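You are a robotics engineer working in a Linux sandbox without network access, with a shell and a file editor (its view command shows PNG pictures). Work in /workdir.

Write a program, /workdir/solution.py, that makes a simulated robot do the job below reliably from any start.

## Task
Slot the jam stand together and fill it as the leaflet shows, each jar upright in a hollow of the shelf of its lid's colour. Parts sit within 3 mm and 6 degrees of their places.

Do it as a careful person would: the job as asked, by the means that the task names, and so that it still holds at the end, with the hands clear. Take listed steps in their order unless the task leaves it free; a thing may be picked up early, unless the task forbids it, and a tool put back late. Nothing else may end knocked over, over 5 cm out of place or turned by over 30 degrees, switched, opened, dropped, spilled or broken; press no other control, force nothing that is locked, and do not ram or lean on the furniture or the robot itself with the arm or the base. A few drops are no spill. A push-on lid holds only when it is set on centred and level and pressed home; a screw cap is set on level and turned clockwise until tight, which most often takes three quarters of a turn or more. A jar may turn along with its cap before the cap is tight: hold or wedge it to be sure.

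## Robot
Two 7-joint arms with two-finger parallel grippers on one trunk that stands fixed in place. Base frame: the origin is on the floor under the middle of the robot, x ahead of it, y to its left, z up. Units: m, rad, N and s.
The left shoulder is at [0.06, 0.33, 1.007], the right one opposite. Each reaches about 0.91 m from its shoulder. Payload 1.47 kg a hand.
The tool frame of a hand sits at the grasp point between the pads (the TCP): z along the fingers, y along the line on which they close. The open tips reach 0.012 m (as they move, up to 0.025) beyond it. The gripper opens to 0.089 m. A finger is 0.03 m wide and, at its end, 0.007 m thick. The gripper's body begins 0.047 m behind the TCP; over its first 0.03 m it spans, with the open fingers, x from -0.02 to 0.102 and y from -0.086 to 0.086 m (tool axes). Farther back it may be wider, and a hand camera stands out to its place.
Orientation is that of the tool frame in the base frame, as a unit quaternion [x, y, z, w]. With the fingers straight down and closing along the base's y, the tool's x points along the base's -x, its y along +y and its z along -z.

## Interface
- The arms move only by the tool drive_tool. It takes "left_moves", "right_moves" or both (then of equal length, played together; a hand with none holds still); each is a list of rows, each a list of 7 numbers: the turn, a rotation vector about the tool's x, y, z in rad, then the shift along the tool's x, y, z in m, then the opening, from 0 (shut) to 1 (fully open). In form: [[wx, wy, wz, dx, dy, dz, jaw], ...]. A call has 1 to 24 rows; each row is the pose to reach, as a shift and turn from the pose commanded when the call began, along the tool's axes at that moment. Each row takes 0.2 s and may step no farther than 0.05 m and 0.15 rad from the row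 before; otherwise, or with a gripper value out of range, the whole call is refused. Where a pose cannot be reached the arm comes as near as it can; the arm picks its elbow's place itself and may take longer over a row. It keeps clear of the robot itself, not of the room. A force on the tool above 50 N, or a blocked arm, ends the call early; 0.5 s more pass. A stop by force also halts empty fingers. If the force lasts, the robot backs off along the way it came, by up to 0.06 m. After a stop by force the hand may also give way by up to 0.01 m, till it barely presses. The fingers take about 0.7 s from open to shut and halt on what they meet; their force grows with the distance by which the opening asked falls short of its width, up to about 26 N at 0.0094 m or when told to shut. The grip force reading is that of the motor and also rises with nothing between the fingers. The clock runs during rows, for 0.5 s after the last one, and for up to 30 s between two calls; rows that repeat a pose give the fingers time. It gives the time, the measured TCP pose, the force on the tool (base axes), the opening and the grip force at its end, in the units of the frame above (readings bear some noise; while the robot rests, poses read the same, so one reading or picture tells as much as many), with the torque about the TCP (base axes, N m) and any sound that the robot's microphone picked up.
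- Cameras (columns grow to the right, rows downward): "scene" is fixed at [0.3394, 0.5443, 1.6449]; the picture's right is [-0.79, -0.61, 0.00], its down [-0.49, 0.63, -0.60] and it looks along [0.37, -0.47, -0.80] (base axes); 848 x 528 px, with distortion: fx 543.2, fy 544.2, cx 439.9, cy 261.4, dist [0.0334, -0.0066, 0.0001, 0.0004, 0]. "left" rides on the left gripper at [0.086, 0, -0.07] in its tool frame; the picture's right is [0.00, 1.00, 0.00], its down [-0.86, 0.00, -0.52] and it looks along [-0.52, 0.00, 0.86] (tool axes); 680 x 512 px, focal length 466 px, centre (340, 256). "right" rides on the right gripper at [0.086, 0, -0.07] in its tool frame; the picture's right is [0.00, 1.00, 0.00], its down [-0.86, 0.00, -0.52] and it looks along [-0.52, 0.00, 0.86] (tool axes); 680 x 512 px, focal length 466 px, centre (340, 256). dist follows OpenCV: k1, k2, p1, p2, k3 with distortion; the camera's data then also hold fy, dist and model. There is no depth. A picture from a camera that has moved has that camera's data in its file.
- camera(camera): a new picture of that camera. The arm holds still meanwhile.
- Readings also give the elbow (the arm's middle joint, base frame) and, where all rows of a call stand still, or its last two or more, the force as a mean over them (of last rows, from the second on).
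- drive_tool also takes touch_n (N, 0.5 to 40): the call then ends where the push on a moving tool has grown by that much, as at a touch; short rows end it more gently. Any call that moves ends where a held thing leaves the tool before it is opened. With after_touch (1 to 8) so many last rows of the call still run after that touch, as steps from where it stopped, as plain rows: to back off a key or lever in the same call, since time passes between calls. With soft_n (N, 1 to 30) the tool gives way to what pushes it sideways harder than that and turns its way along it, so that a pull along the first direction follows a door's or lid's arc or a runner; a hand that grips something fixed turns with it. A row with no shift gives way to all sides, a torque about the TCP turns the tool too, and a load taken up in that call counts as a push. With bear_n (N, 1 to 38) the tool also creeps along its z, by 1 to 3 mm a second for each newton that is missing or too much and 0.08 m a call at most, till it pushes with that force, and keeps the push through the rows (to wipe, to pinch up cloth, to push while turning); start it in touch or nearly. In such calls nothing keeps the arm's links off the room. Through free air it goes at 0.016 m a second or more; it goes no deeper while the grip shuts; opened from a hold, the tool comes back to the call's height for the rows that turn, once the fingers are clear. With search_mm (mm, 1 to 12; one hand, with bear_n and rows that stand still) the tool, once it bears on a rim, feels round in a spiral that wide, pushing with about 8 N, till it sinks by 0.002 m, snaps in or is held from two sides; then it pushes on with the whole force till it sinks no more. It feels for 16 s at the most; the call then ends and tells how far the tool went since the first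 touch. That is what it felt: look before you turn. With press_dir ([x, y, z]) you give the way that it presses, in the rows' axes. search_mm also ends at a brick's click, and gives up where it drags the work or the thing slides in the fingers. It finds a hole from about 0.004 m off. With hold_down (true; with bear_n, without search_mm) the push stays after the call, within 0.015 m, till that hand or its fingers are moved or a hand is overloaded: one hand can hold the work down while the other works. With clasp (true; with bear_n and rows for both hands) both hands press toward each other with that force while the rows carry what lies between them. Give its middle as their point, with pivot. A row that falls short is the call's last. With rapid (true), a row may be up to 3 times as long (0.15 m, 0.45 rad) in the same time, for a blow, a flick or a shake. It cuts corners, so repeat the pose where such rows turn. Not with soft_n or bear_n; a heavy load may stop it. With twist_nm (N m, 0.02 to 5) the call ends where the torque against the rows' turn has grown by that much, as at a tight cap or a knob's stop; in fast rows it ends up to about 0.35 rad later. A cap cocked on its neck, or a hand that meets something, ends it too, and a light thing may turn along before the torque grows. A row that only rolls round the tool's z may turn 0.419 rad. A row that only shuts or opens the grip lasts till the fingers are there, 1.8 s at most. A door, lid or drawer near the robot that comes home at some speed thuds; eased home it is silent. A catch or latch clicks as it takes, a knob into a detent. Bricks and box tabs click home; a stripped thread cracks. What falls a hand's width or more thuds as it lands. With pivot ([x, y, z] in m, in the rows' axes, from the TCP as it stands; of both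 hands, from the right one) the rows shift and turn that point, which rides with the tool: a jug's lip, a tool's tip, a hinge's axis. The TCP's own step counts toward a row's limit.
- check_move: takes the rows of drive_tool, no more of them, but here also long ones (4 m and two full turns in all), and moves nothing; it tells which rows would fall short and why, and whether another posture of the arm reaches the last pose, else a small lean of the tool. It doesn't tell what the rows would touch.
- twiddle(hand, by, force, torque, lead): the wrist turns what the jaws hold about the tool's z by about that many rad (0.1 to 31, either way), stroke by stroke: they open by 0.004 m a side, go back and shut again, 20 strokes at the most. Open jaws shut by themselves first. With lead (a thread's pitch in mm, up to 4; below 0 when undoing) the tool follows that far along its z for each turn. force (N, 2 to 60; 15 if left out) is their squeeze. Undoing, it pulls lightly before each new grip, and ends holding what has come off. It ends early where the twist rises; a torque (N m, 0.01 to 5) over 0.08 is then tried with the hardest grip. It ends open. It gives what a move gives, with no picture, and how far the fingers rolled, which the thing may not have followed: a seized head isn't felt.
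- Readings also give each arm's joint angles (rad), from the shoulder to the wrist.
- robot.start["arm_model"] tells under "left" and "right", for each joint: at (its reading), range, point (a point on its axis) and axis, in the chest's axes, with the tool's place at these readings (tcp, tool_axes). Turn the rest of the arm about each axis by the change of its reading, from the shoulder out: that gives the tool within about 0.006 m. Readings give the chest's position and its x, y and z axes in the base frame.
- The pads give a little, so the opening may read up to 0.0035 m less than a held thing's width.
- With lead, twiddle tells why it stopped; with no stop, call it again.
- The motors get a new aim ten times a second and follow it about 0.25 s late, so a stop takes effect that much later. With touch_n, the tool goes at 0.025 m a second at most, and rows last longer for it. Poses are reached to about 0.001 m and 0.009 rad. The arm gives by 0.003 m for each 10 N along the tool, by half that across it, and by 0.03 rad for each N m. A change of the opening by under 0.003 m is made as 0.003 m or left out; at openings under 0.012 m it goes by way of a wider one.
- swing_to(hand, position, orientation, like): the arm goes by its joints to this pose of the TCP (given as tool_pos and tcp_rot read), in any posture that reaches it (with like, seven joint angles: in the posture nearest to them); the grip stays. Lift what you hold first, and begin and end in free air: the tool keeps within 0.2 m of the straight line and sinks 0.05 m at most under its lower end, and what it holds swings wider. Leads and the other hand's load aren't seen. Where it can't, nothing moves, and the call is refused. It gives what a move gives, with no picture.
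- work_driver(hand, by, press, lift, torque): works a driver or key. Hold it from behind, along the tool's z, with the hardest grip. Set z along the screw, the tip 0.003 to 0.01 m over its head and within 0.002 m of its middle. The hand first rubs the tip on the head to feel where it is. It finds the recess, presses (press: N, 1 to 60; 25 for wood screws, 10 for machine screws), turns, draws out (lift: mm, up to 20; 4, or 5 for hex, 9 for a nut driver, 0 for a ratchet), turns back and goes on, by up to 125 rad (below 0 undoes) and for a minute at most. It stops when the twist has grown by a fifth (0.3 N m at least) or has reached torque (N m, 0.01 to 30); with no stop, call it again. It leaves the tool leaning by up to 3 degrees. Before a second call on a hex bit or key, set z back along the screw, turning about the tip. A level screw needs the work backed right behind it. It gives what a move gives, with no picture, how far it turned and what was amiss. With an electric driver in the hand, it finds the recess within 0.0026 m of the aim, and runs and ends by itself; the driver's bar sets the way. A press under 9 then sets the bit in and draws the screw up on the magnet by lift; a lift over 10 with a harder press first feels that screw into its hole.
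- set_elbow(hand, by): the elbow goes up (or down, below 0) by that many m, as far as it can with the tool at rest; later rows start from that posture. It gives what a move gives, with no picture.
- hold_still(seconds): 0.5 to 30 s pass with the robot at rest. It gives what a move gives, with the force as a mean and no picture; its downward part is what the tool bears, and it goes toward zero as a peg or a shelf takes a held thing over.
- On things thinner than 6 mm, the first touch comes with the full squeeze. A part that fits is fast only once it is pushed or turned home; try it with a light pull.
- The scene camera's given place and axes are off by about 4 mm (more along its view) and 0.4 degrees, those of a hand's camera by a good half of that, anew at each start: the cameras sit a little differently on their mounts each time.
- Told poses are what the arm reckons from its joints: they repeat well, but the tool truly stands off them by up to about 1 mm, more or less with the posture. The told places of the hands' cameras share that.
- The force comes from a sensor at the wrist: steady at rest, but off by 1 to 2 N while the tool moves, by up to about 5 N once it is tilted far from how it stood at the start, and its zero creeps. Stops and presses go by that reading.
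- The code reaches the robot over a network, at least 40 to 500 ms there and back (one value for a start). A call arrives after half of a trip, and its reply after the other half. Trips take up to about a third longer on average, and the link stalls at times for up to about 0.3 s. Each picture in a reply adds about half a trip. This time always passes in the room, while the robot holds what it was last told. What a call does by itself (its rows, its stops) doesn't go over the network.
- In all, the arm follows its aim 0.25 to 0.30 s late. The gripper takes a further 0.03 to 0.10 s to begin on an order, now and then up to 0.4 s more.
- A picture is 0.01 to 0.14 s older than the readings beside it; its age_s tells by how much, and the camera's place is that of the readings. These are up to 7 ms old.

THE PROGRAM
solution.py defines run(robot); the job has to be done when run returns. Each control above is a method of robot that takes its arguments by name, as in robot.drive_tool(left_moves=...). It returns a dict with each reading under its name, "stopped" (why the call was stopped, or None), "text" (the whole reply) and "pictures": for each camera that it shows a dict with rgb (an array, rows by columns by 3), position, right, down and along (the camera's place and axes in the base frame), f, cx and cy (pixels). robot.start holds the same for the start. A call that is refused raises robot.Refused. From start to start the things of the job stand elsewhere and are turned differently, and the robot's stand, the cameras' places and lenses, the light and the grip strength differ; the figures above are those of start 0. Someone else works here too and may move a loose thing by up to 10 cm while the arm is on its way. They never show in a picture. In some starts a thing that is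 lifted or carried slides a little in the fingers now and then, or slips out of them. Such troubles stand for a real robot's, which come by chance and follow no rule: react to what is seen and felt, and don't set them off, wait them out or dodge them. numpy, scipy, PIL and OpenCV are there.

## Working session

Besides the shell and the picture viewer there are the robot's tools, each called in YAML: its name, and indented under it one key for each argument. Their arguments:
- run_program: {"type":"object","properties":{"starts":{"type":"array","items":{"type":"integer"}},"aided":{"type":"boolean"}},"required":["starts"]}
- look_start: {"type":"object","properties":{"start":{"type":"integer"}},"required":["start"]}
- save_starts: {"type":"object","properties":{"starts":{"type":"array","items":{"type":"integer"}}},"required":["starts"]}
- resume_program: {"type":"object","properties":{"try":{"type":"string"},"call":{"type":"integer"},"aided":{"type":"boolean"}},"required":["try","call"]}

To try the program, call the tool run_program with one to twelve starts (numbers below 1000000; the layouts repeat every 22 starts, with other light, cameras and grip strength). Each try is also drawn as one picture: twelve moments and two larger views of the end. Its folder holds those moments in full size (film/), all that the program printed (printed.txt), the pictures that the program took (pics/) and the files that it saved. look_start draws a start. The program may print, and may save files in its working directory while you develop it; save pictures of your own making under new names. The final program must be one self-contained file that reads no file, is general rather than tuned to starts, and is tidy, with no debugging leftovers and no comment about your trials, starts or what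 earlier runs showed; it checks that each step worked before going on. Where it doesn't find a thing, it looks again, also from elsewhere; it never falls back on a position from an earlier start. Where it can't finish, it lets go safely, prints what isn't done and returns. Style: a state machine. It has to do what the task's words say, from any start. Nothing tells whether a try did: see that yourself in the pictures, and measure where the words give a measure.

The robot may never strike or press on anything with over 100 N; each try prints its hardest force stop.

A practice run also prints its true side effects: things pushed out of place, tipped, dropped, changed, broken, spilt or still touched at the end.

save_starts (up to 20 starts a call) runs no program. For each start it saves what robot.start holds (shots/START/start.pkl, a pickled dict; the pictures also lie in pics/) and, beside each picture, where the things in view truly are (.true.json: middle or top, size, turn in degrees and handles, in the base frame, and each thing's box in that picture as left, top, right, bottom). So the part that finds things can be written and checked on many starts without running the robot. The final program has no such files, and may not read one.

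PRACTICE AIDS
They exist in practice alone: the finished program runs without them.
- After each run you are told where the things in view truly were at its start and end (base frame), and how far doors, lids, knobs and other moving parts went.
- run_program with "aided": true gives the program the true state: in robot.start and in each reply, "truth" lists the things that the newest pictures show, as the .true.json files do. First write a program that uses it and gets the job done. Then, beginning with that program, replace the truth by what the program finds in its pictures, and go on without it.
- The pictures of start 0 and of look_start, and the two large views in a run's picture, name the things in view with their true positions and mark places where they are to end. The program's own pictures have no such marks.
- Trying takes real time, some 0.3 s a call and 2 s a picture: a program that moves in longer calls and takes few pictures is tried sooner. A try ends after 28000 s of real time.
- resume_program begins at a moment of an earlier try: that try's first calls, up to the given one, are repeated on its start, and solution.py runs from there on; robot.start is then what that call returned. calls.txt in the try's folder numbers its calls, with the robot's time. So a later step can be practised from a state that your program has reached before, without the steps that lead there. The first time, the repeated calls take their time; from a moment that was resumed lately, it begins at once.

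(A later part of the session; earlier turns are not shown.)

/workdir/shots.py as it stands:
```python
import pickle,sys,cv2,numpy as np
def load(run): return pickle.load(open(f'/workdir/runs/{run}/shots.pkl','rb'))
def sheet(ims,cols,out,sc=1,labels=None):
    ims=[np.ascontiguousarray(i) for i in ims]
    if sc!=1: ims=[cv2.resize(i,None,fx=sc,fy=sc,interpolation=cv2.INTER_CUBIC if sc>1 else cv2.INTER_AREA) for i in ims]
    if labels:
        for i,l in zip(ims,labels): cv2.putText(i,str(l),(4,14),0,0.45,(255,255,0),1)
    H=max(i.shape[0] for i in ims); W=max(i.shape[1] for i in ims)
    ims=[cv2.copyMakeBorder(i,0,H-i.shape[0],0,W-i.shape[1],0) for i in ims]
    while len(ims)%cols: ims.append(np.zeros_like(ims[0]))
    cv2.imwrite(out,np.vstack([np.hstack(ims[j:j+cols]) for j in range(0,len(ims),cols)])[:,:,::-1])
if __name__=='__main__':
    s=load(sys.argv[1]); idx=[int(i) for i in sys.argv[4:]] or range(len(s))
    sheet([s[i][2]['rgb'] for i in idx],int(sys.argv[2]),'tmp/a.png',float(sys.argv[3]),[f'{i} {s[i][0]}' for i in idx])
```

```bash
cd /workdir && cat src/f_world.py src/log.py
```

```text
# ---------------------------------------------------------------- what is known of the table

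TABLE_Z = 0.75
TABLE = Boxes.of([(100, 1500, -1200, 1200, 700, TABLE_Z / MM)])
WORK_AREA = np.array([(0.22, -0.8), (1.0, 0.65)])
KINDS = {FOOT: "foot", SIDE: "side", SHELF: "shelf", JAR: "jar"}
KIT = [(FOOT, None)] + 2 * [(SIDE, None)] + [(shape, colour) for shape in (SHELF, JAR, JAR, JAR) for colour in STEP_Y]
REST_HEIGHT = {FOOT: 20 * MM, SIDE: 18 * MM, SHELF: 23 * MM, JAR: 47 * MM}
HUES = {"red": 4, "orange": 43, "purple": 255}
SURE = {FOOT: 0.8, SIDE: 0.7, SHELF: 0.8, JAR: 0.65}


@dataclass(eq=False)
class Part:
    shape: Shape
    colour: str
    pose: np.ndarray
    held: bool = False

    def __str__(self):
        return " ".join(filter(None, (self.colour, KINDS[self.shape])))


@dataclass(eq=False)
class Seat:
    """A place in the stand, in the foot's frame, and how deep its part sinks into it."""
    shape: Shape
    colour: str
    place: np.ndarray
    depth: float
    part: Part = None


def leaflet_seats():
    """The stand's places in the order of the leaflet."""
    seats = [Seat(SIDE, None, level(x * MM, 0, 0), TAB * MM) for x in (-SLOT_X, SLOT_X)]
    tops = {colour: level(0, y * MM, (STEP_Z[colour] + SHELF_THICKNESS) * MM) for colour, y in STEP_Y.items()}
    seats += [Seat(SHELF, colour, top, (TAB + 2) * MM) for colour, top in tops.items()]
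    seats += [Seat(JAR, colour, top @ level(x * MM, 0, (JAR_HEIGHT - HOLLOW_DEPTH) * MM), HOLLOW_DEPTH * MM)
              for colour, top in tops.items() for x in HOLLOW_X]
    return seats


def spread(tilt, yaw, across, up):
    """Expected errors of a pose, from degrees and millimetres."""
    return np.array([tilt * DEG, tilt * DEG, yaw * DEG, across * MM, across * MM, up * MM])


def tint(views, T, points):
    """Median colour of points of a top face, or None where they are hidden."""
    points = apply(T, np.c_[points, np.zeros(len(points))] * MM)
    pixels = [view.project(points[view.shows(points)]).round().astype(int) for view in views]
    colours = np.concatenate([view.rgb[at[:, 1], at[:, 0]] for view, at in zip(views, pixels)])
    return np.median(colours, axis=0) if len(colours) > 5 else None


def colour_of(views, shape, T):
    """The colour of a shelf or of a jar's lid round its white label, or None if it has none of the kit's."""
    ring = polygon(0, 0, 16.8, 40) if shape is JAR else np.vstack([polygon(x, 0, 24, 16) for x in HOLLOW_X])
    rgb, label = tint(views, T, ring), tint(views, T, polygon(0, 0, 12.5, 40))
    if rgb is None or shape is JAR and (label is None or label.min() < 1.15 * rgb.min()):
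        return None
    hue, saturation, _ = cv2.cvtColor(np.float32([[rgb]]), cv2.COLOR_RGB2HSV)[0, 0]
    colour = min(HUES, key=lambda name: abs(wrap((hue - HUES[name]) * DEG)))
    return colour if saturation > 0.15 and abs(wrap((hue - HUES[colour]) * DEG)) < 40 * DEG else None


class World:
    def __init__(self):
        self.parts = []
        self.seats = leaflet_seats()

    @property
    def foot(self):
        return next(part for part in self.parts if part.shape is FOOT)

    def missing(self):
        wanted = list(KIT)
        for part in self.parts:
            wanted.remove((part.shape, part.colour))
        return wanted

    def solids(self, *but):
        return Boxes.join([TABLE] + [part.shape.boxes.at(part.pose) for part in self.parts if part not in but])

    def cover(self, part):
        """All that may hide a part; a standing side has its tabs in slots."""
        slots = Boxes.of([(-20, 20, -85, 85, -18, -0.5)] if part.shape is SIDE and not part.held else [])
        return Boxes.join([self.solids(part), slots.at(part.pose)])

    def discover(self, views, shape, area=WORK_AREA, doubt=0.5):
        """Add the missing parts of one shape that the pictures show; `doubt` is that of heights, in mm."""
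        count = sum(wanted is shape for wanted, _ in KIT)
        yaws = np.arange(0, 1 if shape is JAR else 360 / SYMMETRY[shape], 3) * DEG
        ranked = []
        for T in search(views, shape, level(0, 0, TABLE_Z + REST_HEIGHT[shape]), yaws, *area, 2 * count + 6):
            part = Part(shape, None, T)
            fits = [fit(view, shape, T, spread(0.3, 2, 4, doubt), World().cover(part), (5, 3, 2)) for view in views]
            support = sum(f.support * f.count for f in fits) / (sum(f.count for f in fits) + 5)
            part.pose = max(fits, key=lambda f: f.support ** 3 * f.count).pose
            part.colour = colour_of(views, shape, part.pose) if shape in (SHELF, JAR) else None
            part.pose = level(*part.pose[:2, 3], T[2, 3], yaw_of(part.pose))
            ranked.append((support, part))
        for support, part in sorted(ranked, key=lambda entry: -entry[0]):
            free = shape.boxes.at(part.pose).clearance(self.solids()) > -5 * MM
            if support > SURE[shape] and free and (shape, part.colour) in self.missing():
                self.parts.append(part)

    def measure(self, view, part, doubt):
        """Refine a part's pose from a picture; False if it isn't seen there."""
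        seen = refit(view, part.shape, part.pose, doubt, self.cover(part))
        if seen.support > 0.6:
            part.pose = seen.pose
        return seen.support > 0.6

    def stand(self):
        return [self.foot] + [seat.part for seat in self.seats if seat.part]

    def stand_shape(self):
        placed = [(part.shape, inverse(self.foot.pose) @ part.pose) for part in self.stand()]
        return Shape(Edges.join(shape.edges.at(T) for shape, T in placed),
                     Boxes.join(shape.boxes.at(T) for shape, T in placed))

    def move_stand(self, T):
        change = T @ inverse(self.foot.pose)
        for part in self.stand():
            part.pose = change @ part.pose

    def measure_stand(self, view):
        """Refine the pose of all that is built so far; False if it isn't seen there."""
        guess = level(*self.foot.pose[:2, 3], TABLE_Z + REST_HEIGHT[FOOT], yaw_of(self.foot.pose))
        seen = refit(view, self.stand_shape(), guess, spread(0.05, 1, 3, 0.4), self.solids(*self.stand()))
        if seen.support > 0.6:
            self.move_stand(seen.pose)
        return seen.support > 0.6

    def bearers(self, seat):
        """The seats whose parts carry this one's."""
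        if seat.shape is SIDE:
            return []
        below = (SIDE, None) if seat.shape is SHELF else (SHELF, seat.colour)
        return [other for other in self.seats if (other.shape, other.colour) == below]

    def goal(self, seat):
        """Where a seat's part belongs, as the parts that carry it stand."""
        bearers = self.bearers(seat)
        if seat.shape is SIDE:
            return self.foot.pose @ seat.place
        if seat.shape is JAR:
            return bearers[0].part.pose @ inverse(bearers[0].place) @ seat.place
        a, b = (apply(side.part.pose, seat.place[:3, 3]) for side in bearers)
        return level(*(a + b) / 2, np.arctan2(*(b - a)[1::-1]))

# ======== dev logging
import pickle,sys,time,traceback
np.set_printoptions(precision=1,suppress=True,linewidth=200)
_L=open('log.txt','w'); _P=[]; _J=[None]; _T=[0]
def L(*a): print(*a,file=_L); _L.flush()
def _v(a,k=1e3): return '['+' '.join(f'{x*k:.1f}' for x in a)+']'
class Spy:
    def __init__(s,r): s.r=r; s.start=r.start; s.Refused=r.Refused; s.n=0
    def __getattr__(s,name):
        def call(**k):
            s.n+=1
            try: r=getattr(s.r,name)(**k)
            except s.r.Refused as e: L(f'  #{s.n} REFUSED',name,str(e)[:200]); raise
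            _T[0]=r.get('clock',_T[0]); s.last=r
            if name=='camera':
                c=k['camera']; p=dict(r['pictures'][c]); p['rgb']=cv2.imencode('.jpg',np.asarray(p['rgb']),[cv2.IMWRITE_JPEG_QUALITY,93,cv2.IMWRITE_JPEG_SAMPLING_FACTOR,cv2.IMWRITE_JPEG_SAMPLING_FACTOR_444])[1]
                j=_J[0]; a=j.arms.get(c)
                _P.append(dict(n=s.n,cam=c,pic=p,truth=r.get('truth'),mount=a and a.mount,tool=a and a.pose,width=a and a.width,state=getattr(j,'_state',''),
                   parts=[(KINDS[q.shape],q.colour,q.pose.copy(),q.held) for q in j.world.parts],fits=[]))
                L(f'  #{s.n} pic {len(_P)-1} {c}')
            else:
                x=[l for l in r['text'].split('\n') if 'heard' in l]
                if x: L(f'  #{s.n}',x)
            return r
        return call
def _wrap(cls,name,after):
    f=getattr(cls,name)
    def g(self,*a,**k):
        return after(f,self,*a,**k)
    setattr(cls,name,g)
def _drive(f,self,wp,*a,**k):
    r=f(self,wp,*a,**k); e=self.pose[:3,3]-wp[-1][:3,3]; t=_J[0].transfer; h=''
    if t and t.part.held and getattr(_J[0],'_state','')=='seat': h=' home'+_v(self.pose[:3,3]-_J[0].seat_pose()[:3,3])
    last=self.robot.last
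    L(f'  #{self.robot.n} t{_T[0]:.0f} {self.hand[0]} n{len(wp)} {k or ""} at{_v(self.pose[:3,3])} err{_v(e)}{h} F{_v(self.force,1)} M{_v(last[self.hand+"_moment"],100)} w{self.width*1e3:.1f}',(r or '')[:70],_v(last[self.hand+'_joint angles'],1) if len(wp)>8 else '')
    return r
_wrap(Arm,'drive',_drive)
def _settle(f,self):
    p=self.pose; q=np.array(self.robot.last.get(self.hand+'_joint angles',np.zeros(7))); f(self); L(f'  #{self.robot.n} t{_T[0]:.0f} settle moved{_v(self.pose[:3,3]-p[:3,3])} dq{_v(self.robot.last.get(self.hand+"_joint angles",q)-q,1)}')
_wrap(Arm,'settle',_settle)
_refit=refit
def refit(view,shape,guess,*a,**k):
    r=_refit(view,shape,guess,*a,**k)
    if getattr(_J[0],'_state','')!='survey':
        L(f'     fit {KINDS.get(shape,"stand")} n{r.count} s{r.support:.2f} d{_v(twist_of(inverse(guess)@r.pose))}'); _P[-1]['fits'].append((KINDS.get(shape,'foot'),guess,r.pose))
    return r
def _state(name):
    def after(f,self):
        self._state=name; L(f'{name.upper()} #{self.robot.n} t{_T[0]:.0f}'); r=f(self); t=self.transfer
        if name=='survey':
            L('  missing',[(KINDS[a],b) for a,b in self.world.missing()],[_v(twist_of(a.mount)) for a in self.arms.values()])
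        if name=='plan' and t and r is State.APPROACH:
            L(f'  == {t.part} {t.arm.hand} cost {t.cost:.1f} lean {np.degrees(np.arccos(-t.grasp.tool[2,2])):.0f} at{_v(t.grasp.tool[:3,3])} w{t.grasp.width*1e3:.0f} from{_v(t.start[:3,3])} to{_v(t.end[:3,3])}')
        if r.name in ('SEEK','PRESS'): print(f'#{self.robot.n} {name}->{r.name} {t and t.part}')
        if name=='check' and STOP_AFTER and sum(s.part is not None for s in self.world.seats)>=STOP_AFTER: return State.FINISH
        return r
    _wrap(Job,name,after)
for _s in State:
    if _s is not State.END: _state(_s.name.lower())
STOP_AFTER=0
def run(robot):
    j=_J[0]=Job(Spy(robot))
    try:
        j.run(); j.robot.camera(camera='scene')
    except Exception: traceback.print_exc(file=sys.stdout); traceback.print_exc(file=_L)
    print('seated',sum(s.part is not None for s in j.world.seats),'t',_T[0]); pickle.dump(_P,open('pics.pkl','wb')); _L.close()
```

```bash
cd /workdir && cat src/g_job.py
```

```text
# ---------------------------------------------------------------- the job

class State(Enum):
    SURVEY = auto()
    PLAN = auto()
    APPROACH = auto()
    GRASP = auto()
    CARRY = auto()
    SEAT = auto()
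    RELEASE = auto()
    CHECK = auto()
    SEEK = auto()
    FINISH = auto()
    END = auto()


@dataclass
class Transfer:
    """One part's way from where it lies to a seat."""
    cost: float
    part: Part
    seat: Seat
    arm: Arm
    grasp: Grasp
    start: np.ndarray
    end: np.ndarray
    in_hand: np.ndarray = None


STATIONS = [{"right": [(0.50, -0.42), (0.70, -0.15)], "left": [(0.50, 0.30), (0.72, 0.15)]},
            {"left": [(0.66, 0.42), (0.40, 0.10)], "right": [(0.40, -0.20), (0.62, -0.55)]}]
LOOK_HEIGHT = 0.11
TIPS_CLEAR = {SIDE: 0.06, SHELF: 0.022, JAR: 0.042}
HELD_DOUBT = {SIDE: spread(0.1, 0.1, 0.3, 0.2), SHELF: spread(0.6, 0.6, 0.7, 0.7), JAR: spread(0.25, 0.01, 0.5, 0.4)}
PROBES = np.vstack([[0, 0], [0, 0], polygon(0, 0, 1.0, 6), polygon(0, 0, 2.0, 10)]) * MM


def nearest_way(shape, T, like):
    """T, turned to that one of the shape's equal ways round which is nearest to `like`."""
    step = 2 * np.pi / SYMMETRY[shape] if shape is not JAR else 1e-6
    return T @ level(0, 0, 0, step * np.round(yaw_of(inverse(T) @ like) / step))


class Job:
    def __init__(self, robot):
        self.robot = robot
        self.arms = {hand: Arm(robot, hand) for hand in ("left", "right")}
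        self.world = World()
        self.transfer = None

    def run(self):
        state = State.SURVEY
        while state is not State.END:
            state = getattr(self, state.name.lower())()

    # -- moving about

    def travel(self, arm, goal):
        """Take a hand and its load to a pose, once the other arm is out of the way."""
        for other in self.arms.values():
            if other is not arm and goal is not arm.rest and gap(other.aim, other.rest)[0] > 0.02:
                self.travel(other, other.rest)
        load = [part for part in self.world.parts if part.held and arm is self.transfer.arm]
        body = Boxes.join([gripper_boxes(max(arm.opening, arm.width))]
                          + [part.shape.boxes.at(self.transfer.in_hand) for part in load])
        return arm.drive(route(arm.kinematics, arm.aim, goal, body, self.world.solids(*load)))

    def view_of(self, arm, target, height, heading=0.0):
        tool = viewpoint(arm.kinematics, np.array(target), height, heading)
        if tool is not None:
            arm.opening = FULL_OPENING
            self.travel(arm, tool)
        return arm.look()

    def calibrate_camera(self, arm, views):
        """Look at the nearest flat part from three sides and correct the camera's mount; adds to the views."""
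        marks = [part for part in self.world.parts if part.shape in (FOOT, SHELF)]
        nearest = min(marks, key=lambda part: np.linalg.norm(part.pose[:3, 3] - arm.kinematics.shoulder))
        views += [self.view_of(arm, nearest.pose[:3, 3], 0.33, heading) for heading in (-1.3, 0.0, 1.3)]
        for _ in range(2):
            sightings = [(view, part, refit(view, part.shape, part.pose, spread(1, 5, 10, 10), self.world.cover(part)))
                         for view in views for part in marks]
            sightings = [(view, part, seen) for view, part, seen in sightings if seen.support > 0.8 and seen.count > 120]
            arm.mount = calibrate(sightings)
            for view, part, seen in sightings:
                T = view.told @ arm.mount @ inverse(view.camera) @ seen.pose
                part.pose = level(*T[:2, 3], part.pose[2, 3], yaw_of(T))
            for view in views:
                view.mount = arm.mount
        arm.calibrated = True

    # -- states

    def survey(self):
        world = self.world
        views = {hand: [] for hand in self.arms}
        for stations in STATIONS:
            for hand, places in stations.items():
                arm = self.arms[hand]
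                for place in places:
                    views[hand].append(self.view_of(arm, (*place, TABLE_Z), 0.53))
                    for shape in {shape for shape, _ in world.missing()} & {FOOT, SHELF}:
                        world.discover(views[hand][-1:], shape, doubt=5)
                if world.parts and not arm.calibrated:
                    self.calibrate_camera(arm, views[hand])
            for shape in dict.fromkeys(shape for shape, _ in world.missing()):
                world.discover(views["left"] + views["right"], shape)
            if not world.missing():
                return State.PLAN
        return State.FINISH

    def best_transfer(self, parts, seat):
        """The easiest way to bring one of the parts to the seat, or None."""
        best = None
        for arm, grasp in itertools.product(self.arms.values(), GRASPS[seat.shape]):
            bound = (best.cost if best else 50) - grasp.cost
            if bound > 0:
                placing, end = easiest(arm.kinematics, seat.shape, self.world.goal(seat), grasp, self.world.solids())
                for part in parts if placing < bound else []:
                    picking, start = easiest(arm.kinematics, part.shape, part.pose, grasp, self.world.solids(part))
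                    cost = grasp.cost + picking + placing
                    if cost < (best.cost if best else 50):
                        best = Transfer(cost, part, seat, arm, grasp, start, end)
        return best

    def plan(self):
        world = self.world
        empty = [seat for seat in world.seats if seat.part is None]
        if not empty:
            return State.FINISH
        step = empty[0].shape, empty[0].colour
        parts = [part for part in world.parts if (part.shape, part.colour) == step and part not in world.stand()]
        options = [self.best_transfer(parts, seat) for seat in empty if (seat.shape, seat.colour) == step]
        self.transfer = max(filter(None, options), key=lambda option: option.cost, default=None)
        return State.APPROACH if self.transfer else State.FINISH

    def grasp_pose(self):
        move = self.transfer
        move.part.pose = nearest_way(move.part.shape, move.part.pose, move.start)
        return move.part.pose @ move.grasp.tool

    def approach(self):
        arm, part = self.transfer.arm, self.transfer.part
        arm.opening = self.transfer.grasp.opening
        self.travel(arm, arm.kinematics.within_reach(moved(self.grasp_pose(), LOOK_HEIGHT * UP)))
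        arm.settle()
        if not self.world.measure(arm.look(), part, spread(0.1, 1, 3, 0.4)):
            return State.SEEK
        self.travel(arm, arm.kinematics.within_reach(moved(self.grasp_pose(), TIPS_CLEAR[part.shape] * UP)))
        if not self.world.measure(arm.look(), part, spread(0.05, 0.1, 0.5, 0.2)):
            return State.SEEK
        return State.GRASP

    def grasp(self):
        move = self.transfer
        arm, part, grasp = move.arm, move.part, move.grasp
        tool = self.grasp_pose()
        advance = (tip_reach(grasp.width) - tip_reach(grasp.opening)) * -tool[2, 2]
        low = moved(tool, -(advance + 3 * MM) * UP) if grasp.feel_floor else tool
        arm.drive([moved(tool, 0.02 * UP), low], touch_n=3)
        if arm.pose[2, 3] - tool[2, 3] > 2 * MM:
            arm.shift(0.03 * UP)
            return State.SEEK
        if grasp.feel_floor:
            arm.shift((advance + 0.8 * MM) * UP)
        arm.set_opening(0.0)
        if abs(arm.width - grasp.width) > 4 * MM:
            arm.set_opening(grasp.opening)
            arm.shift(0.025 * UP)
            return State.SEEK
        self.world.measure(arm.look(), part, spread(0.05, 0.2, 0.7, 0.2))
        move.in_hand = inverse(arm.pose) @ part.pose
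        part.held = True
        arm.shift(0.02 * UP, pace=0.005)
        return State.CARRY

    def check_load(self, view):
        move = self.transfer
        arm, part = move.arm, move.part
        part.pose = arm.pose @ move.in_hand
        seen = self.world.measure(view, part, HELD_DOUBT[part.shape])
        move.in_hand = inverse(arm.pose) @ part.pose
        return seen and abs(arm.width - move.grasp.width) < 4 * MM

    def seat_pose(self):
        move = self.transfer
        return nearest_way(move.part.shape, self.world.goal(move.seat), move.end) @ inverse(move.in_hand)

    def carry(self):
        move, world = self.transfer, self.world
        arm = move.arm
        self.travel(arm, arm.kinematics.within_reach(moved(self.seat_pose(), 0.06 * UP)))
        arm.settle()
        view = arm.look()
        if not self.check_load(view) or not world.measure_stand(view):
            return State.SEEK
        for bearer in world.bearers(move.seat):
            world.measure(view, bearer.part, spread(0.05, 0.1, 0.4, 0.2))
        self.travel(arm, moved(self.seat_pose(), (move.seat.depth + 12 * MM) * UP))
        return State.SEAT

    def seat(self):
        move = self.transfer
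        arm, depth = move.arm, move.seat.depth
        arm.drive([moved(self.seat_pose(), (depth + 3 * MM) * UP)], touch_n=4)
        if not self.check_load(arm.look()):
            return State.SEEK
        home = self.seat_pose()
        for probe in PROBES:
            aim = moved(home, (*probe, 0))
            arm.drive([moved(aim, (depth + 2 * MM) * UP)])
            arm.drive([moved(aim, -3 * MM * UP)], pace=3 * MM, touch_n=3)
            if arm.pose[2, 3] - home[2, 3] < depth - 2.5 * MM:
                break
            arm.shift(2 * MM * UP)
        else:
            return State.SEEK
        for force in (8, 14, 20) if move.part.shape is not JAR else (6,):
            if arm.pose[2, 3] - home[2, 3] < 0.8 * MM:
                break
            arm.drive([moved(aim, -20 * MM * UP)], pace=3 * MM, touch_n=force)
        return State.RELEASE

    def release(self):
        move = self.transfer
        arm, part = move.arm, move.part
        part.pose, part.held = nearest_way(part.shape, self.world.goal(move.seat), move.end), False
        arm.set_opening(move.grasp.opening)
        arm.shift(0.02 * UP, pace=0.007)
        arm.drive([arm.kinematics.within_reach(moved(arm.aim, rise * UP)) for rise in (0.03, 0.06, 0.09)])
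        return State.CHECK

    def check(self):
        move, world = self.transfer, self.world
        view = move.arm.look()
        world.measure_stand(view)
        if not world.measure(view, move.part, spread(0.5, 0.5, 1, 1)):
            return State.SEEK
        move.seat.part = move.part
        return State.PLAN

    def seek(self):
        return State.END

    def finish(self):
        for arm in self.arms.values():
            self.travel(arm, arm.rest)
        return State.END


def run(robot):
    Job(robot).run()
```

```bash
cd /workdir; cat vt.py pv.py; ls runs; ls runs/011_start8
```

```text
import sys,pickle,time
sys.path.insert(0,'/workdir')
import glob
for f in sorted(glob.glob('/workdir/src/[a-z]_*.py')): exec(open(f).read())
from shots import load,sheet
np.set_printoptions(precision=2,suppress=True,linewidth=170)
LAY=pickle.load(open('/workdir/layouts.pkl','rb'))
N10=(0,1,2,5,8,9,11,14,15,17,18,20)
def tpose(t):
    n=t['name']; c=t['centre']
    if 'foot' in n: return FOOT,level(c[0],c[1],t['foot_top_z'][1],t['yaw']*DEG)
    if 'side' in n: return SIDE,level(c[0],c[1],t['foot_top_z'][0]+0.012,t['yaw']*DEG)
    if 'shelf' in n: return SHELF,level(c[0],c[1],t['foot_top_z'][1],t['yaw']*DEG)
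    if 'jam jar' in n: return JAR,level(c[0],c[1],t['foot_top_z'][1],0)
    return None,None
def draw(view,shape,T,im=None,sc=2,others=Boxes.of([]),col=(0,255,0),found=True):
    if im is None: im=cv2.resize(view.rgb.astype(np.uint8),None,fx=sc,fy=sc,interpolation=cv2.INTER_CUBIC)
    e=visible_edges(view,shape,T,others).at(T)
    if not len(e.point): return im
    p=view.project(e.point); f,n,s=seek_edges(view,e,3)
    for a,b,w in zip(p,f,s):
        ok=np.linalg.norm(a-b)<1.2 and w>0.5
        cv2.circle(im,tuple(np.round(((a+0.5)*sc-0.5)*16).astype(int)),16,col if ok or not found else (255,0,0),-1,cv2.LINE_AA,4)
    return im
MOUNT=pose((0.0852,0,-0.0705),np.array([[0,1,0],[-0.8558,0,-0.5173],[-0.5173,0,0.8558]]).T)
def mkview(sh,mount=np.eye(4),w=0.089):
    v=View(sh[2],mount)
    if 'dist' in sh[2] or sh[0]=='scene': v.hand='scene'; return v
    tool=v.told@inverse(MOUNT)
    v.hand=min(('left','right'),key=lambda h:np.linalg.norm(np.array(sh[1][h+'_tool_pos'])-tool[:3,3]))
    w=sh[1][v.hand+'_gripper_width']; v.tool=pose(sh[1][v.hand+'_tool_pos'],Rotation.from_quat(sh[1][v.hand+'_tcp_rot']).as_matrix())
    b=Boxes.join([pad_boxes(w),hand_boxes(w)]).at(tool)
    b=Boxes(*(np.delete(a,[6,7],0) for a in vars(b).values())); b.half=b.half+0.003; v.screens=b
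    return v
class Pt:
    def __init__(s,name,shape,pose): s.name,s.shape,s.pose=name,shape,pose
GROUND=Boxes.of([(0,2e3,-2e3,2e3,700,749)]); RACK=Boxes.of([(0,2e3,-2e3,2e3,700,767.5)])
def parts_of(n): return [Pt(t['name'],*tpose(t)) for k in LAY[n] for t in LAY[n][k] if tpose(t)[0]]
def oth(parts,p): return Boxes.join([RACK if p.shape is SIDE else GROUND]+[q.shape.boxes.at(q.pose) for q in parts if q is not p])
def calibrated(n):
    s=load(f'010_start{n}'); views=[mkview(x) for x in s]; parts=parts_of(n); mounts={}
    for h in ('left','right'):
        vs=[v for v in views if v.hand==h]
        for it in range(2):
            S=[]
            for v in vs:
                for p in parts:
                    if p.shape in (FOOT,SHELF):
                        f=fit(v,p.shape,p.pose,(.02,.02,.1,.01,.01,.01),oth(parts,p),reaches=(8,5,3,2,2) if it==0 else (4,2,2))
                        if f.support>0.8 and f.count>120: S.append((v,p,f))
            m=calibrate(S)
            for v in vs: v.mount=m
        mounts[h]=m
    return s,views,parts,mounts
def loaded(n):
    M=pickle.load(open('/workdir/tmp/mounts.pkl','rb'))[n]; s=load(f'010_start{n}'); views=[mkview(x) for x in s]
    for v,x in zip(views,s): v.mount=M.get(v.hand,np.eye(4)); v.tag=x[0]
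    return views,parts_of(n)
SH={v:k for k,v in KINDS.items()}
_pc={}
def pics(run):
    if run not in _pc: _pc[run]=pickle.load(open(glob.glob(f'/workdir/runs/{run}/pics.pkl')[0],'rb'))
    return _pc[run]
def pview(run,i):
    P=pics(run)[i]; p=dict(P['pic']); p['rgb']=cv2.imdecode(p['rgb'],1)
    v=View(p) if P['cam']=='scene' else View(p,P['mount'],gripper_boxes(P['width'],camera=False).grown(2*MM).at(P['tool']))
    W=World(); W.parts=[Part(SH[k],c,T,h) for k,c,T,h in P['parts']]
    return v,W,P
def pdraw(run,i,sc=1):
    v,W,P=pview(run,i); im=cv2.resize(v.rgb.astype(np.uint8),None,fx=sc,fy=sc,interpolation=cv2.INTER_CUBIC)
    for k,g,T in P['fits']:
        c=[p for p in W.parts if p.shape is SH[k]]
        if c: im=draw(v,SH[k],T,im,sc,W.cover(min(c,key=lambda p:0 if p.held and np.linalg.norm(g[:3,3]-P['tool'][:3,3])<.12 else gap(p.pose,g)[0])))
    return im
exec(open('/workdir/vt.py').read())
cols=int(sys.argv[1]); sc=float(sys.argv[2]); it=[(a.split(':')[0],int(i)) for a in sys.argv[3:] for i in a.split(':')[1].split(',')]
it=[(r.replace('_','_start') if 'start' not in r else r,i) for r,i in it]
sheet([pdraw(r,i,sc) for r,i in it],cols,'/workdir/tmp/a.png',1,[f"{r}:{i} {pics(r)[i]['state']}" for r,i in it])
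003_start4
005_start4
006_start4
007_start4
008_start3
009_start4
010_start0
010_start1
010_start11
010_start14
010_start15
010_start17
010_start18
010_start2
010_start20
010_start5
010_start8
010_start9
011_start1
011_start4
011_start5
011_start8
calls.txt
film
film.png
log.txt
pics
pics.pkl
printed.txt
solution.py
```

```bash
cd /workdir && cat runs/011_start8/log.txt | cut -c1-190 | sed -n 1,150p
```

```text
SURVEY #0 t0
  #3 t12 l n52  at[300.5 550.4 1150.0] err[0.5 0.4 0.0] F[0.0 -0.1 0.0] M[1.0 0.0 0.0] w88.7  [-0.6 -0.5 -0.1 2.0 -0.1 1.7 0.0]
  #5 t21 r n37  at[464.1 -412.2 1176.8] err[0.2 0.4 0.6] F[-0.8 0.4 0.0] M[-5.0 -9.0 -3.0] w88.7  [-0.2 -0.6 -0.0 2.2 -0.0 1.0 0.0]
  #6 pic 0 right
  #7 t28 r n21  at[665.0 -159.6 1176.3] err[0.4 0.4 0.1] F[-0.8 0.3 -0.5] M[-4.0 -15.0 -5.0] w88.7  [0.1 0.1 0.2 1.5 -0.0 1.0 0.0]
  #8 pic 1 right
  #10 t35 r n29  at[623.7 -18.2 996.4] err[0.3 -0.3 0.2] F[-0.6 0.8 0.3] M[-9.0 -6.0 -2.0] w88.7  [0.6 0.6 0.2 1.3 -0.6 1.4 1.7]
  #11 pic 2 right
  #12 t40 r n16  at[614.9 -61.5 996.2] err[0.3 0.1 -0.0] F[-0.8 0.4 -0.1] M[-4.0 -10.0 -6.0] w88.7  [0.1 0.2 0.4 2.0 -0.1 0.5 0.1]
  #13 pic 3 right
  #14 t44 r n16  at[654.8 -81.5 996.0] err[0.5 0.3 -0.2] F[-0.6 -0.2 -0.2] M[4.0 -8.0 -7.0] w88.7  [-0.2 0.7 0.7 1.3 0.2 1.2 -1.5]
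  #15 pic 4 right
  #18 t56 r n50  at[300.5 -549.9 1150.0] err[0.5 0.1 0.0] F[-0.2 0.3 0.1] M[-5.0 -3.0 -2.0] w88.7  [-1.1 -0.5 0.3 2.0 0.1 1.7 -0.2]
  #19 t61 l n21  at[462.8 302.5 1176.2] err[-0.5 -0.0 -0.0] F[-0.5 -0.1 0.8] M[3.0 -1.0 1.0] w88.7  [-0.2 -0.6 0.2 2.2 0.2 1.0 -0.1]
  #20 pic 5 left
  #21 t66 l n18  at[684.2 159.5 1176.0] err[-0.3 -0.2 -0.2] F[-0.7 -0.3 0.9] M[6.0 -2.0 4.0] w88.7  [-0.1 0.2 0.4 1.4 -0.1 1.0 0.1]
  #22 pic 6 left
  #24 t74 l n33  at[593.7 374.9 999.3] err[-0.3 -0.3 0.1] F[0.1 0.1 1.0] M[6.0 2.0 2.0] w88.7  [-0.5 0.2 0.3 1.8 0.5 1.2 -1.8]
  #25 pic 7 left
  #26 t78 l n16  at[567.6 339.6 999.4] err[-0.1 0.4 0.2] F[-0.6 -0.2 0.8] M[2.0 -2.0 0.0] w88.7  [-0.6 -0.3 0.6 2.4 0.3 0.4 -0.2]
  #27 pic 8 left
  #28 t82 l n16  at[595.1 304.1 999.3] err[-0.1 -0.2 0.1] F[-0.7 0.5 -0.8] M[-2.0 -9.0 -7.0] w88.7  [-1.7 -0.6 1.7 1.8 0.1 1.1 1.4]
  #29 pic 9 left
  missing [] ['[-1.9 -0.5 0.9 -0.7 1.0 -2.2]', '[0.4 3.7 -1.4 -0.7 -0.1 -1.3]']
PLAN #29 t82
  == side left cost 1.5 lean 30 at[-12.3 0.0 90.2] w22 from[614.0 173.3 768.0] to[738.9 -19.9 770.0]
APPROACH #29 t82
  #31 t100 l n29  at[612.8 185.4 968.2] err[-0.4 -0.2 0.0] F[0.2 0.0 0.9] M[6.0 3.0 0.0] w30.0  [-0.7 0.4 0.9 1.8 0.3 1.0 -1.5]
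  #32 t103 settle moved[0.3 0.1 -1.1] dq[0.7 -0.1 -0.8 -0.0 0.3 0.1 -0.2]
  #33 pic 10 left
     fit side n141 s0.81 d[0.6 1.0 4.8 -0.1 -0.1 -0.4]
  #34 t106 l n7  at[613.0 185.8 918.4] err[0.0 0.2 0.6] F[-0.1 0.1 0.9] M[5.0 -2.0 2.0] w30.0  
  #35 pic 11 left
     fit side n183 s0.83 d[-0.2 0.4 -1.8 -0.2 0.4 0.1]
GRASP #35 t106
  #36 t109 l n2 {'touch_n': 3} at[613.1 185.7 858.4] err[-0.3 -0.2 0.5] F[0.2 0.0 0.8] M[6.0 3.0 -1.0] w30.0  
  #37 t110 l n2  at[613.2 185.8 858.3] err[-0.2 -0.1 0.4] F[0.2 0.0 0.8] M[6.0 2.0 0.0] w22.0  
  #38 pic 12 left
     fit side n168 s0.80 d[-0.0 0.1 0.6 0.0 0.4 -0.0]
  #39 t112 l n1 {'pace': 0.005} at[613.4 186.1 878.1] err[0.0 0.2 0.2] F[0.2 0.0 -0.3] M[5.0 5.0 -1.0] w22.0  
CARRY #39 t112
  #41 t121 l n38  at[727.3 -24.5 921.5] err[-0.0 -0.5 0.9] F[-0.8 -0.4 -0.1] M[1.0 -4.0 0.0] w22.0  [0.8 0.9 -0.4 1.1 -0.1 0.9 1.0]
  #42 t122 settle moved[0.2 0.3 -0.3] dq[-0.0 -0.0 0.1 -0.0 -0.1 0.0 0.0]
  #43 pic 13 left
     fit side n203 s0.85 d[-0.3 -1.2 -0.6 0.1 -0.3 0.2]
     fit stand n102 s0.98 d[-0.0 0.2 2.3 0.1 2.6 -0.2]
  #44 t124 l n6  at[726.9 -20.2 884.8] err[0.4 0.9 0.6] F[-0.8 -0.3 -0.1] M[0.0 -5.0 0.0] w22.0  
SEAT #44 t124
  #45 t125 l n1 {'touch_n': 4} at[726.4 -20.7 875.5] err[-0.1 0.4 0.3] home[-0.1 0.4 15.3] F[-0.8 -0.2 -0.3] M[-1.0 -7.0 -1.0] w22.0  
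  #46 pic 14 left
     fit side n203 s0.88 d[-0.0 -0.5 -0.1 0.1 -0.2 0.1]
  #47 t126 l n1  at[726.5 -20.8 874.1] err[0.1 0.1 -0.1] home[0.1 0.1 13.9] F[-0.8 -0.2 -0.4] M[0.0 -7.0 0.0] w22.0  
  #48 t128 l n1 {'pace': 0.003, 'touch_n': 3} at[726.7 -20.2 863.7] err[0.3 0.7 6.5] home[0.3 0.7 3.5] F[0.0 -0.7 -2.7] M[-6.0 -9.0 0.0] w22.0 stopped in row 6 (left hand): the force on the 
  #49 t130 l n1 {'pace': 0.003, 'touch_n': 8} at[727.4 -20.7 859.7] err[1.0 0.2 19.5] home[1.0 0.2 -0.5] F[0.0 0.4 0.2] M[-5.0 -12.0 1.0] w22.0 stopped in row 6 (left hand): the force on the
RELEASE #49 t130
  #50 t131 l n2  at[726.4 -21.4 859.9] err[-0.0 -0.5 0.2] F[-0.6 -0.1 0.5] M[1.0 -4.0 -2.0] w30.5  
  #51 t133 l n1 {'pace': 0.007} at[726.1 -21.2 879.5] err[-0.3 -0.3 -0.2] F[-0.7 -0.1 0.4] M[-1.0 -6.0 -2.0] w30.5  
  #52 t134 l n3  at[725.8 -20.9 970.0] err[-0.6 -0.0 0.3] F[-0.8 -0.1 0.7] M[0.0 -6.0 -1.0] w30.5  
CHECK #52 t134
  #53 pic 15 left
     fit stand n104 s0.63 d[-0.0 0.1 3.4 0.5 -0.4 -0.4]
     fit side n115 s0.94 d[3.3 4.4 -2.1 0.4 -0.3 -0.6]
PLAN #53 t134
  == side right cost 0.5 lean 15 at[-0.0 3.7 48.9] w9 from[617.4 128.7 768.0] to[555.7 -75.3 769.6]
APPROACH #53 t134
  #56 t148 l n55  at[299.8 549.7 1149.6] err[-0.2 -0.3 -0.4] F[-0.1 0.0 -0.3] M[0.0 -2.0 0.0] w30.5  [0.3 -0.7 -0.6 1.9 -0.4 1.8 0.4]
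  #59 t162 r n57  at[623.8 127.8 925.8] err[2.6 -1.2 -1.1] F[-0.6 0.3 0.0] M[-5.0 -7.0 -2.0] w19.5  [-1.9 -1.0 2.1 1.0 0.7 1.2 0.4]
  #60 t168 settle moved[-2.3 1.5 1.1] dq[2.7 1.9 -2.2 0.0 -0.9 -0.1 0.3]
  #61 pic 16 right
     fit side n158 s0.81 d[-0.1 0.1 -1.5 0.7 0.3 -0.4]
  #62 t170 r n7  at[621.5 128.5 876.1] err[-0.0 0.2 -0.4] F[-0.3 0.3 -0.1] M[-5.0 -5.0 -3.0] w19.5  
  #63 pic 17 right
     fit side n147 s0.82 d[-0.3 0.1 -0.2 0.0 -0.2 0.3]
GRASP #63 t170
  #64 t173 r n2 {'touch_n': 3} at[620.9 127.8 816.6] err[-0.4 -0.5 -0.2] F[-0.4 0.5 -0.2] M[-7.0 -7.0 -2.0] w19.5  
  #65 t174 r n2  at[621.0 128.2 817.2] err[-0.3 -0.1 0.4] F[-1.1 0.0 0.5] M[-9.0 2.0 0.0] w8.8  
  #66 pic 18 right
     fit side n44 s0.66 d[0.0 0.1 -1.8 -0.2 0.2 0.2]
  #67 t176 r n1 {'pace': 0.005} at[621.2 128.0 836.2] err[-0.1 -0.3 -0.6] F[-0.3 0.7 -1.2] M[-10.0 -3.0 -3.0] w8.8  
CARRY #67 t176
  #69 t184 r n31  at[555.1 -72.5 878.7] err[0.1 -0.3 -0.1] F[-0.3 0.3 -0.8] M[-5.0 -5.0 0.0] w8.8  [-0.0 0.4 0.5 1.8 0.1 0.9 -1.5]
  #70 t185 settle moved[0.2 0.4 -0.1] dq[0.3 -0.0 -0.3 0.0 0.2 0.0 -0.1]
  #71 pic 19 right
     fit side n44 s0.65 d[1.1 1.1 0.2 0.2 -0.3 -0.0]
     fit stand n88 s0.85 d[-0.1 0.0 -1.3 0.5 -0.1 0.5]
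  #72 t187 r n6  at[555.2 -71.5 843.9] err[0.0 0.2 0.2] F[-0.4 0.3 -0.9] M[-5.0 -7.0 -1.0] w8.8  
SEAT #72 t187
  #73 t188 r n1 {'touch_n': 4} at[555.0 -71.5 834.3] err[-0.2 0.2 -0.4] home[-0.2 0.2 14.6] F[-0.2 0.1 -1.1] M[-2.0 -4.0 -1.0] w8.8  
  #74 pic 20 right
     fit side n44 s0.65 d[0.7 -0.1 -0.2 -0.2 -0.0 0.1]
  #75 t190 r n1  at[554.9 -71.6 833.2] err[-0.5 -0.0 -0.3] home[-0.5 -0.0 13.7] F[-0.4 0.2 -1.0] M[-3.0 -6.0 -1.0] w8.8  
  #76 t191 r n1 {'pace': 0.003, 'touch_n': 3} at[554.5 -71.7 830.2] err[-0.9 -0.1 13.7] home[-0.9 -0.1 10.7] F[-0.2 0.2 -1.0] M[-3.0 -2.0 0.0] w8.8 stopped in row 3 (right hand): the force o
  #77 t192 r n1  at[555.6 -72.1 832.0] err[0.2 -0.5 -0.2] home[0.2 -0.5 12.5] F[-0.1 0.1 -0.9] M[-4.0 -2.0 -1.0] w8.8  
  #78 t193 r n1  at[555.4 -72.3 833.0] err[0.0 -0.7 -0.5] home[0.0 -0.7 13.5] F[-0.4 0.0 -1.2] M[0.0 -5.0 -2.0] w8.8  
  #79 t194 r n1 {'pace': 0.003, 'touch_n': 3} at[555.6 -72.0 830.3] err[0.2 -0.4 13.8] home[0.2 -0.4 10.8] F[-0.3 0.2 -0.4] M[-6.0 -3.0 -2.0] w8.8 stopped in row 3 (right hand): the force on
  #80 t195 r n1  at[555.6 -71.9 832.2] err[0.2 -0.3 -0.1] home[0.2 -0.3 12.7] F[-0.2 0.2 -1.0] M[-4.0 -3.0 -1.0] w8.8  
  #81 t196 r n1  at[556.9 -72.0 834.1] err[0.5 -0.4 0.6] home[1.5 -0.4 14.6] F[-0.1 0.1 -1.0] M[-3.0 -2.0 -1.0] w8.8  
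  #82 t197 r n1 {'pace': 0.003, 'touch_n': 3} at[557.2 -72.1 830.5] err[0.8 -0.5 14.0] home[1.8 -0.5 11.0] F[-0.3 -0.2 -0.4] M[2.0 -4.0 -1.0] w8.8 stopped in row 3 (right hand): the force on
  #83 t198 r n1  at[556.1 -71.2 832.3] err[-0.3 0.4 -0.2] home[0.7 0.4 12.8] F[-0.4 0.0 -1.1] M[-2.0 -5.0 -1.0] w8.8  
  #84 t199 r n1  at[556.0 -71.6 833.7] err[0.1 -0.9 0.2] home[0.6 -0.0 14.2] F[-0.3 -0.2 -1.0] M[3.0 -4.0 -3.0] w8.8  
  #85 t200 r n1 {'pace': 0.003, 'touch_n': 3} at[556.2 -71.5 830.4] err[0.3 -0.8 13.9] home[0.8 0.1 10.9] F[-0.3 -0.3 -0.5] M[0.0 -2.0 -1.0] w8.8 stopped in row 4 (right hand): the force on 
  #86 t201 r n1  at[556.1 -71.1 832.1] err[0.2 -0.4 -0.3] home[0.7 0.5 12.6] F[-0.2 0.2 -0.9] M[-4.0 -3.0 -1.0] w8.8  
  #87 t202 r n1  at[555.0 -70.8 833.2] err[0.1 -0.1 -0.3] home[-0.4 0.8 13.7] F[-0.4 0.0 -1.0] M[-1.0 -6.0 -2.0] w8.8  
  #88 t203 r n1 {'pace': 0.003, 'touch_n': 3} at[554.9 -71.0 829.8] err[0.0 -0.3 13.3] home[-0.5 0.6 10.3] F[-0.5 -0.1 -0.8] M[-7.0 -3.0 -5.0] w8.8 stopped in row 3 (right hand): the force o
  #89 t204 r n1  at[555.0 -70.8 832.3] err[0.1 -0.1 0.5] home[-0.4 0.8 12.8] F[-0.2 0.1 -0.9] M[-2.0 -3.0 -1.0] w8.8  
  #90 t205 r n1  at[554.5 -71.6 834.1] err[0.1 -0.0 0.6] home[-0.9 -0.0 14.6] F[-0.2 0.1 -1.0] M[-4.0 -1.0 -1.0] w8.8  
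  #91 t206 r n1 {'pace': 0.003, 'touch_n': 3} at[554.4 -71.4 828.3] err[0.0 0.2 11.8] home[-1.0 0.2 8.8] F[-1.3 0.7 -1.9] M[-4.0 -1.0 -4.0] w9.2 stopped in row 4 (right hand): the force on t
  #92 t208 r n1 {'pace': 0.003, 'touch_n': 8} at[554.5 -71.0 818.4] err[0.1 0.6 18.9] home[-0.9 0.6 -1.1] F[-1.7 -0.1 -0.5] M[9.0 8.0 -6.0] w8.8 stopped in row 7 (right hand): the force on t
RELEASE #92 t208
  #93 t210 r n2  at[554.1 -71.9 818.6] err[-0.3 -0.3 0.2] F[-0.3 0.2 -0.3] M[-2.0 -4.0 -1.0] w20.0  
  #94 t211 r n1 {'pace': 0.007} at[554.1 -71.9 838.8] err[-0.3 -0.3 0.4] F[-0.2 0.2 -0.4] M[-3.0 -4.0 -2.0] w20.0  
  #95 t212 r n3  at[554.4 -72.6 928.1] err[0.0 -1.0 -0.3] F[-0.3 0.1 -0.6] M[0.0 -3.0 -1.0] w20.0  
CHECK #95 t212
  #96 pic 21 right
     fit stand n151 s0.82 d[-0.2 0.0 0.1 -0.2 0.1 0.6]
     fit side n154 s0.96 d[-1.5 -2.5 2.5 -0.2 0.4 -0.9]
PLAN #96 t212
  == purple shelf left cost 0.4 lean 0 at[0.0 0.0 12.6] w58 from[608.4 253.2 773.0] to[629.3 12.1 872.9]
APPROACH #96 t212
  #99 t225 r n52  at[300.5 -550.0 1150.1] err[0.5 0.0 0.1] F[-0.1 0.3 -0.1] M[-4.0 0.0 -1.0] w20.0  [-0.5 -0.5 -0.2 2.0 -0.1 1.7 0.0]
  #101 t235 l n40  at[607.5 254.1 893.2] err[-0.9 0.9 -2.4] F[-0.2 0.2 0.1] M[-4.0 -3.0 1.0] w70.5  [0.6 0.4 -0.6 1.8 0.2 1.0 0.0]
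  #102 t236 settle moved[1.5 -0.7 3.3] dq[-0.5 -0.1 0.5 0.0 -0.2 -0.0 0.2]
  #103 pic 22 left
     fit shelf n216 s0.97 d[0.0 0.7 0.2 -0.1 0.2 -0.1]
  #104 t239 l n9  at[608.5 253.4 807.9] err[0.2 -0.1 0.4] F[-0.1 0.1 0.1] M[-4.0 -4.0 1.0] w70.5  [0.2 0.5 -0.0 1.9 0.0 0.8 0.2]
  #105 pic 23 left
     fit shelf n197 s0.95 d[0.0 0.5 0.0 0.0 0.2 -0.2]
GRASP #105 t239
  #106 t241 l n2 {'touch_n': 3} at[608.3 253.7 785.9] err[-0.0 0.0 0.6] F[0.0 0.0 0.1] M[-3.0 -2.0 1.0] w70.5  
  #107 t243 l n2  at[608.0 253.5 785.4] err[-0.3 -0.2 0.1] F[-0.5 0.1 0.2] M[-3.0 -7.0 1.0] w58.0  
  #108 pic 24 left
     fit shelf n130 s0.91 d[-0.0 0.3 0.3 0.1 -0.1 0.1]
  #109 t244 l n1 {'pace': 0.005} at[607.9 253.4 805.6] err[-0.4 -0.3 0.3] F[-0.3 0.0 -0.7] M[0.0 -5.0 0.0] w58.0  
CARRY #109 t244
  #111 t251 l n28  at[628.8 11.6 945.7] err[-0.1 -0.3 0.2] F[0.0 0.0 -0.6] M[-2.0 -2.0 1.0] w58.0  [0.5 0.7 0.0 1.1 -0.0 1.3 0.8]
  #112 t252 settle moved[0.1 0.3 0.1] dq[0.0 -0.0 -0.1 0.0 0.0 0.0 -0.0]
  #113 pic 25 left
     fit shelf n130 s0.92 d[-0.7 0.4 -0.5 -0.5 0.0 0.2]
     fit stand n154 s0.85 d[0.3 -0.1 -0.2 -0.0 0.0 -0.3]
     fit side n60 s0.89 d[0.0 0.0 0.2 0.0 -0.1 0.0]
     fit side n0 s0.00 d[0.0 0.0 0.0 0.0 0.0 0.0]
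  #114 t254 l n6  at[629.1 11.5 910.2] err[-0.2 -0.4 -0.2] F[-0.2 0.2 -0.5] M[-4.0 -5.0 1.0] w58.0  
SEAT #114 t254
  #115 t256 l n1 {'touch_n': 4} at[629.3 11.9 901.1] err[0.0 -0.0 -0.3] home[0.0 -0.0 16.7] F[-0.2 0.1 -0.3] M[-4.0 -5.0 1.0] w58.0  
  #116 pic 26 left
     fit shelf n130 s0.93 d[0.3 0.3 -0.3 -0.0 0.1 0.3]
  #117 t257 l n1  at[629.2 11.8 900.1] err[-0.1 -0.1 0.0] home[-0.1 -0.1 16.0] F[-0.1 -0.1 -0.6] M[0.0 -4.0 0.0] w58.0  
  #118 t258 l n1 {'pace': 0.003, 'touch_n': 3} at[629.0 12.0 889.6] err[-0.3 0.1 8.5] home[-0.3 0.1 5.5] F[-0.1 0.1 -1.1] M[-4.0 0.0 0.0] w58.0 stopped in row 6 (left hand): the force on the
  #119 t260 l n1 {'pace': 0.003, 'touch_n': 8} at[630.1 12.5 884.4] err[0.8 0.6 20.3] home[0.8 0.6 0.3] F[-0.4 0.1 0.4] M[4.0 -5.0 -2.0] w58.0 stopped in row 6 (left hand): the force on the 
RELEASE #119 t260
```

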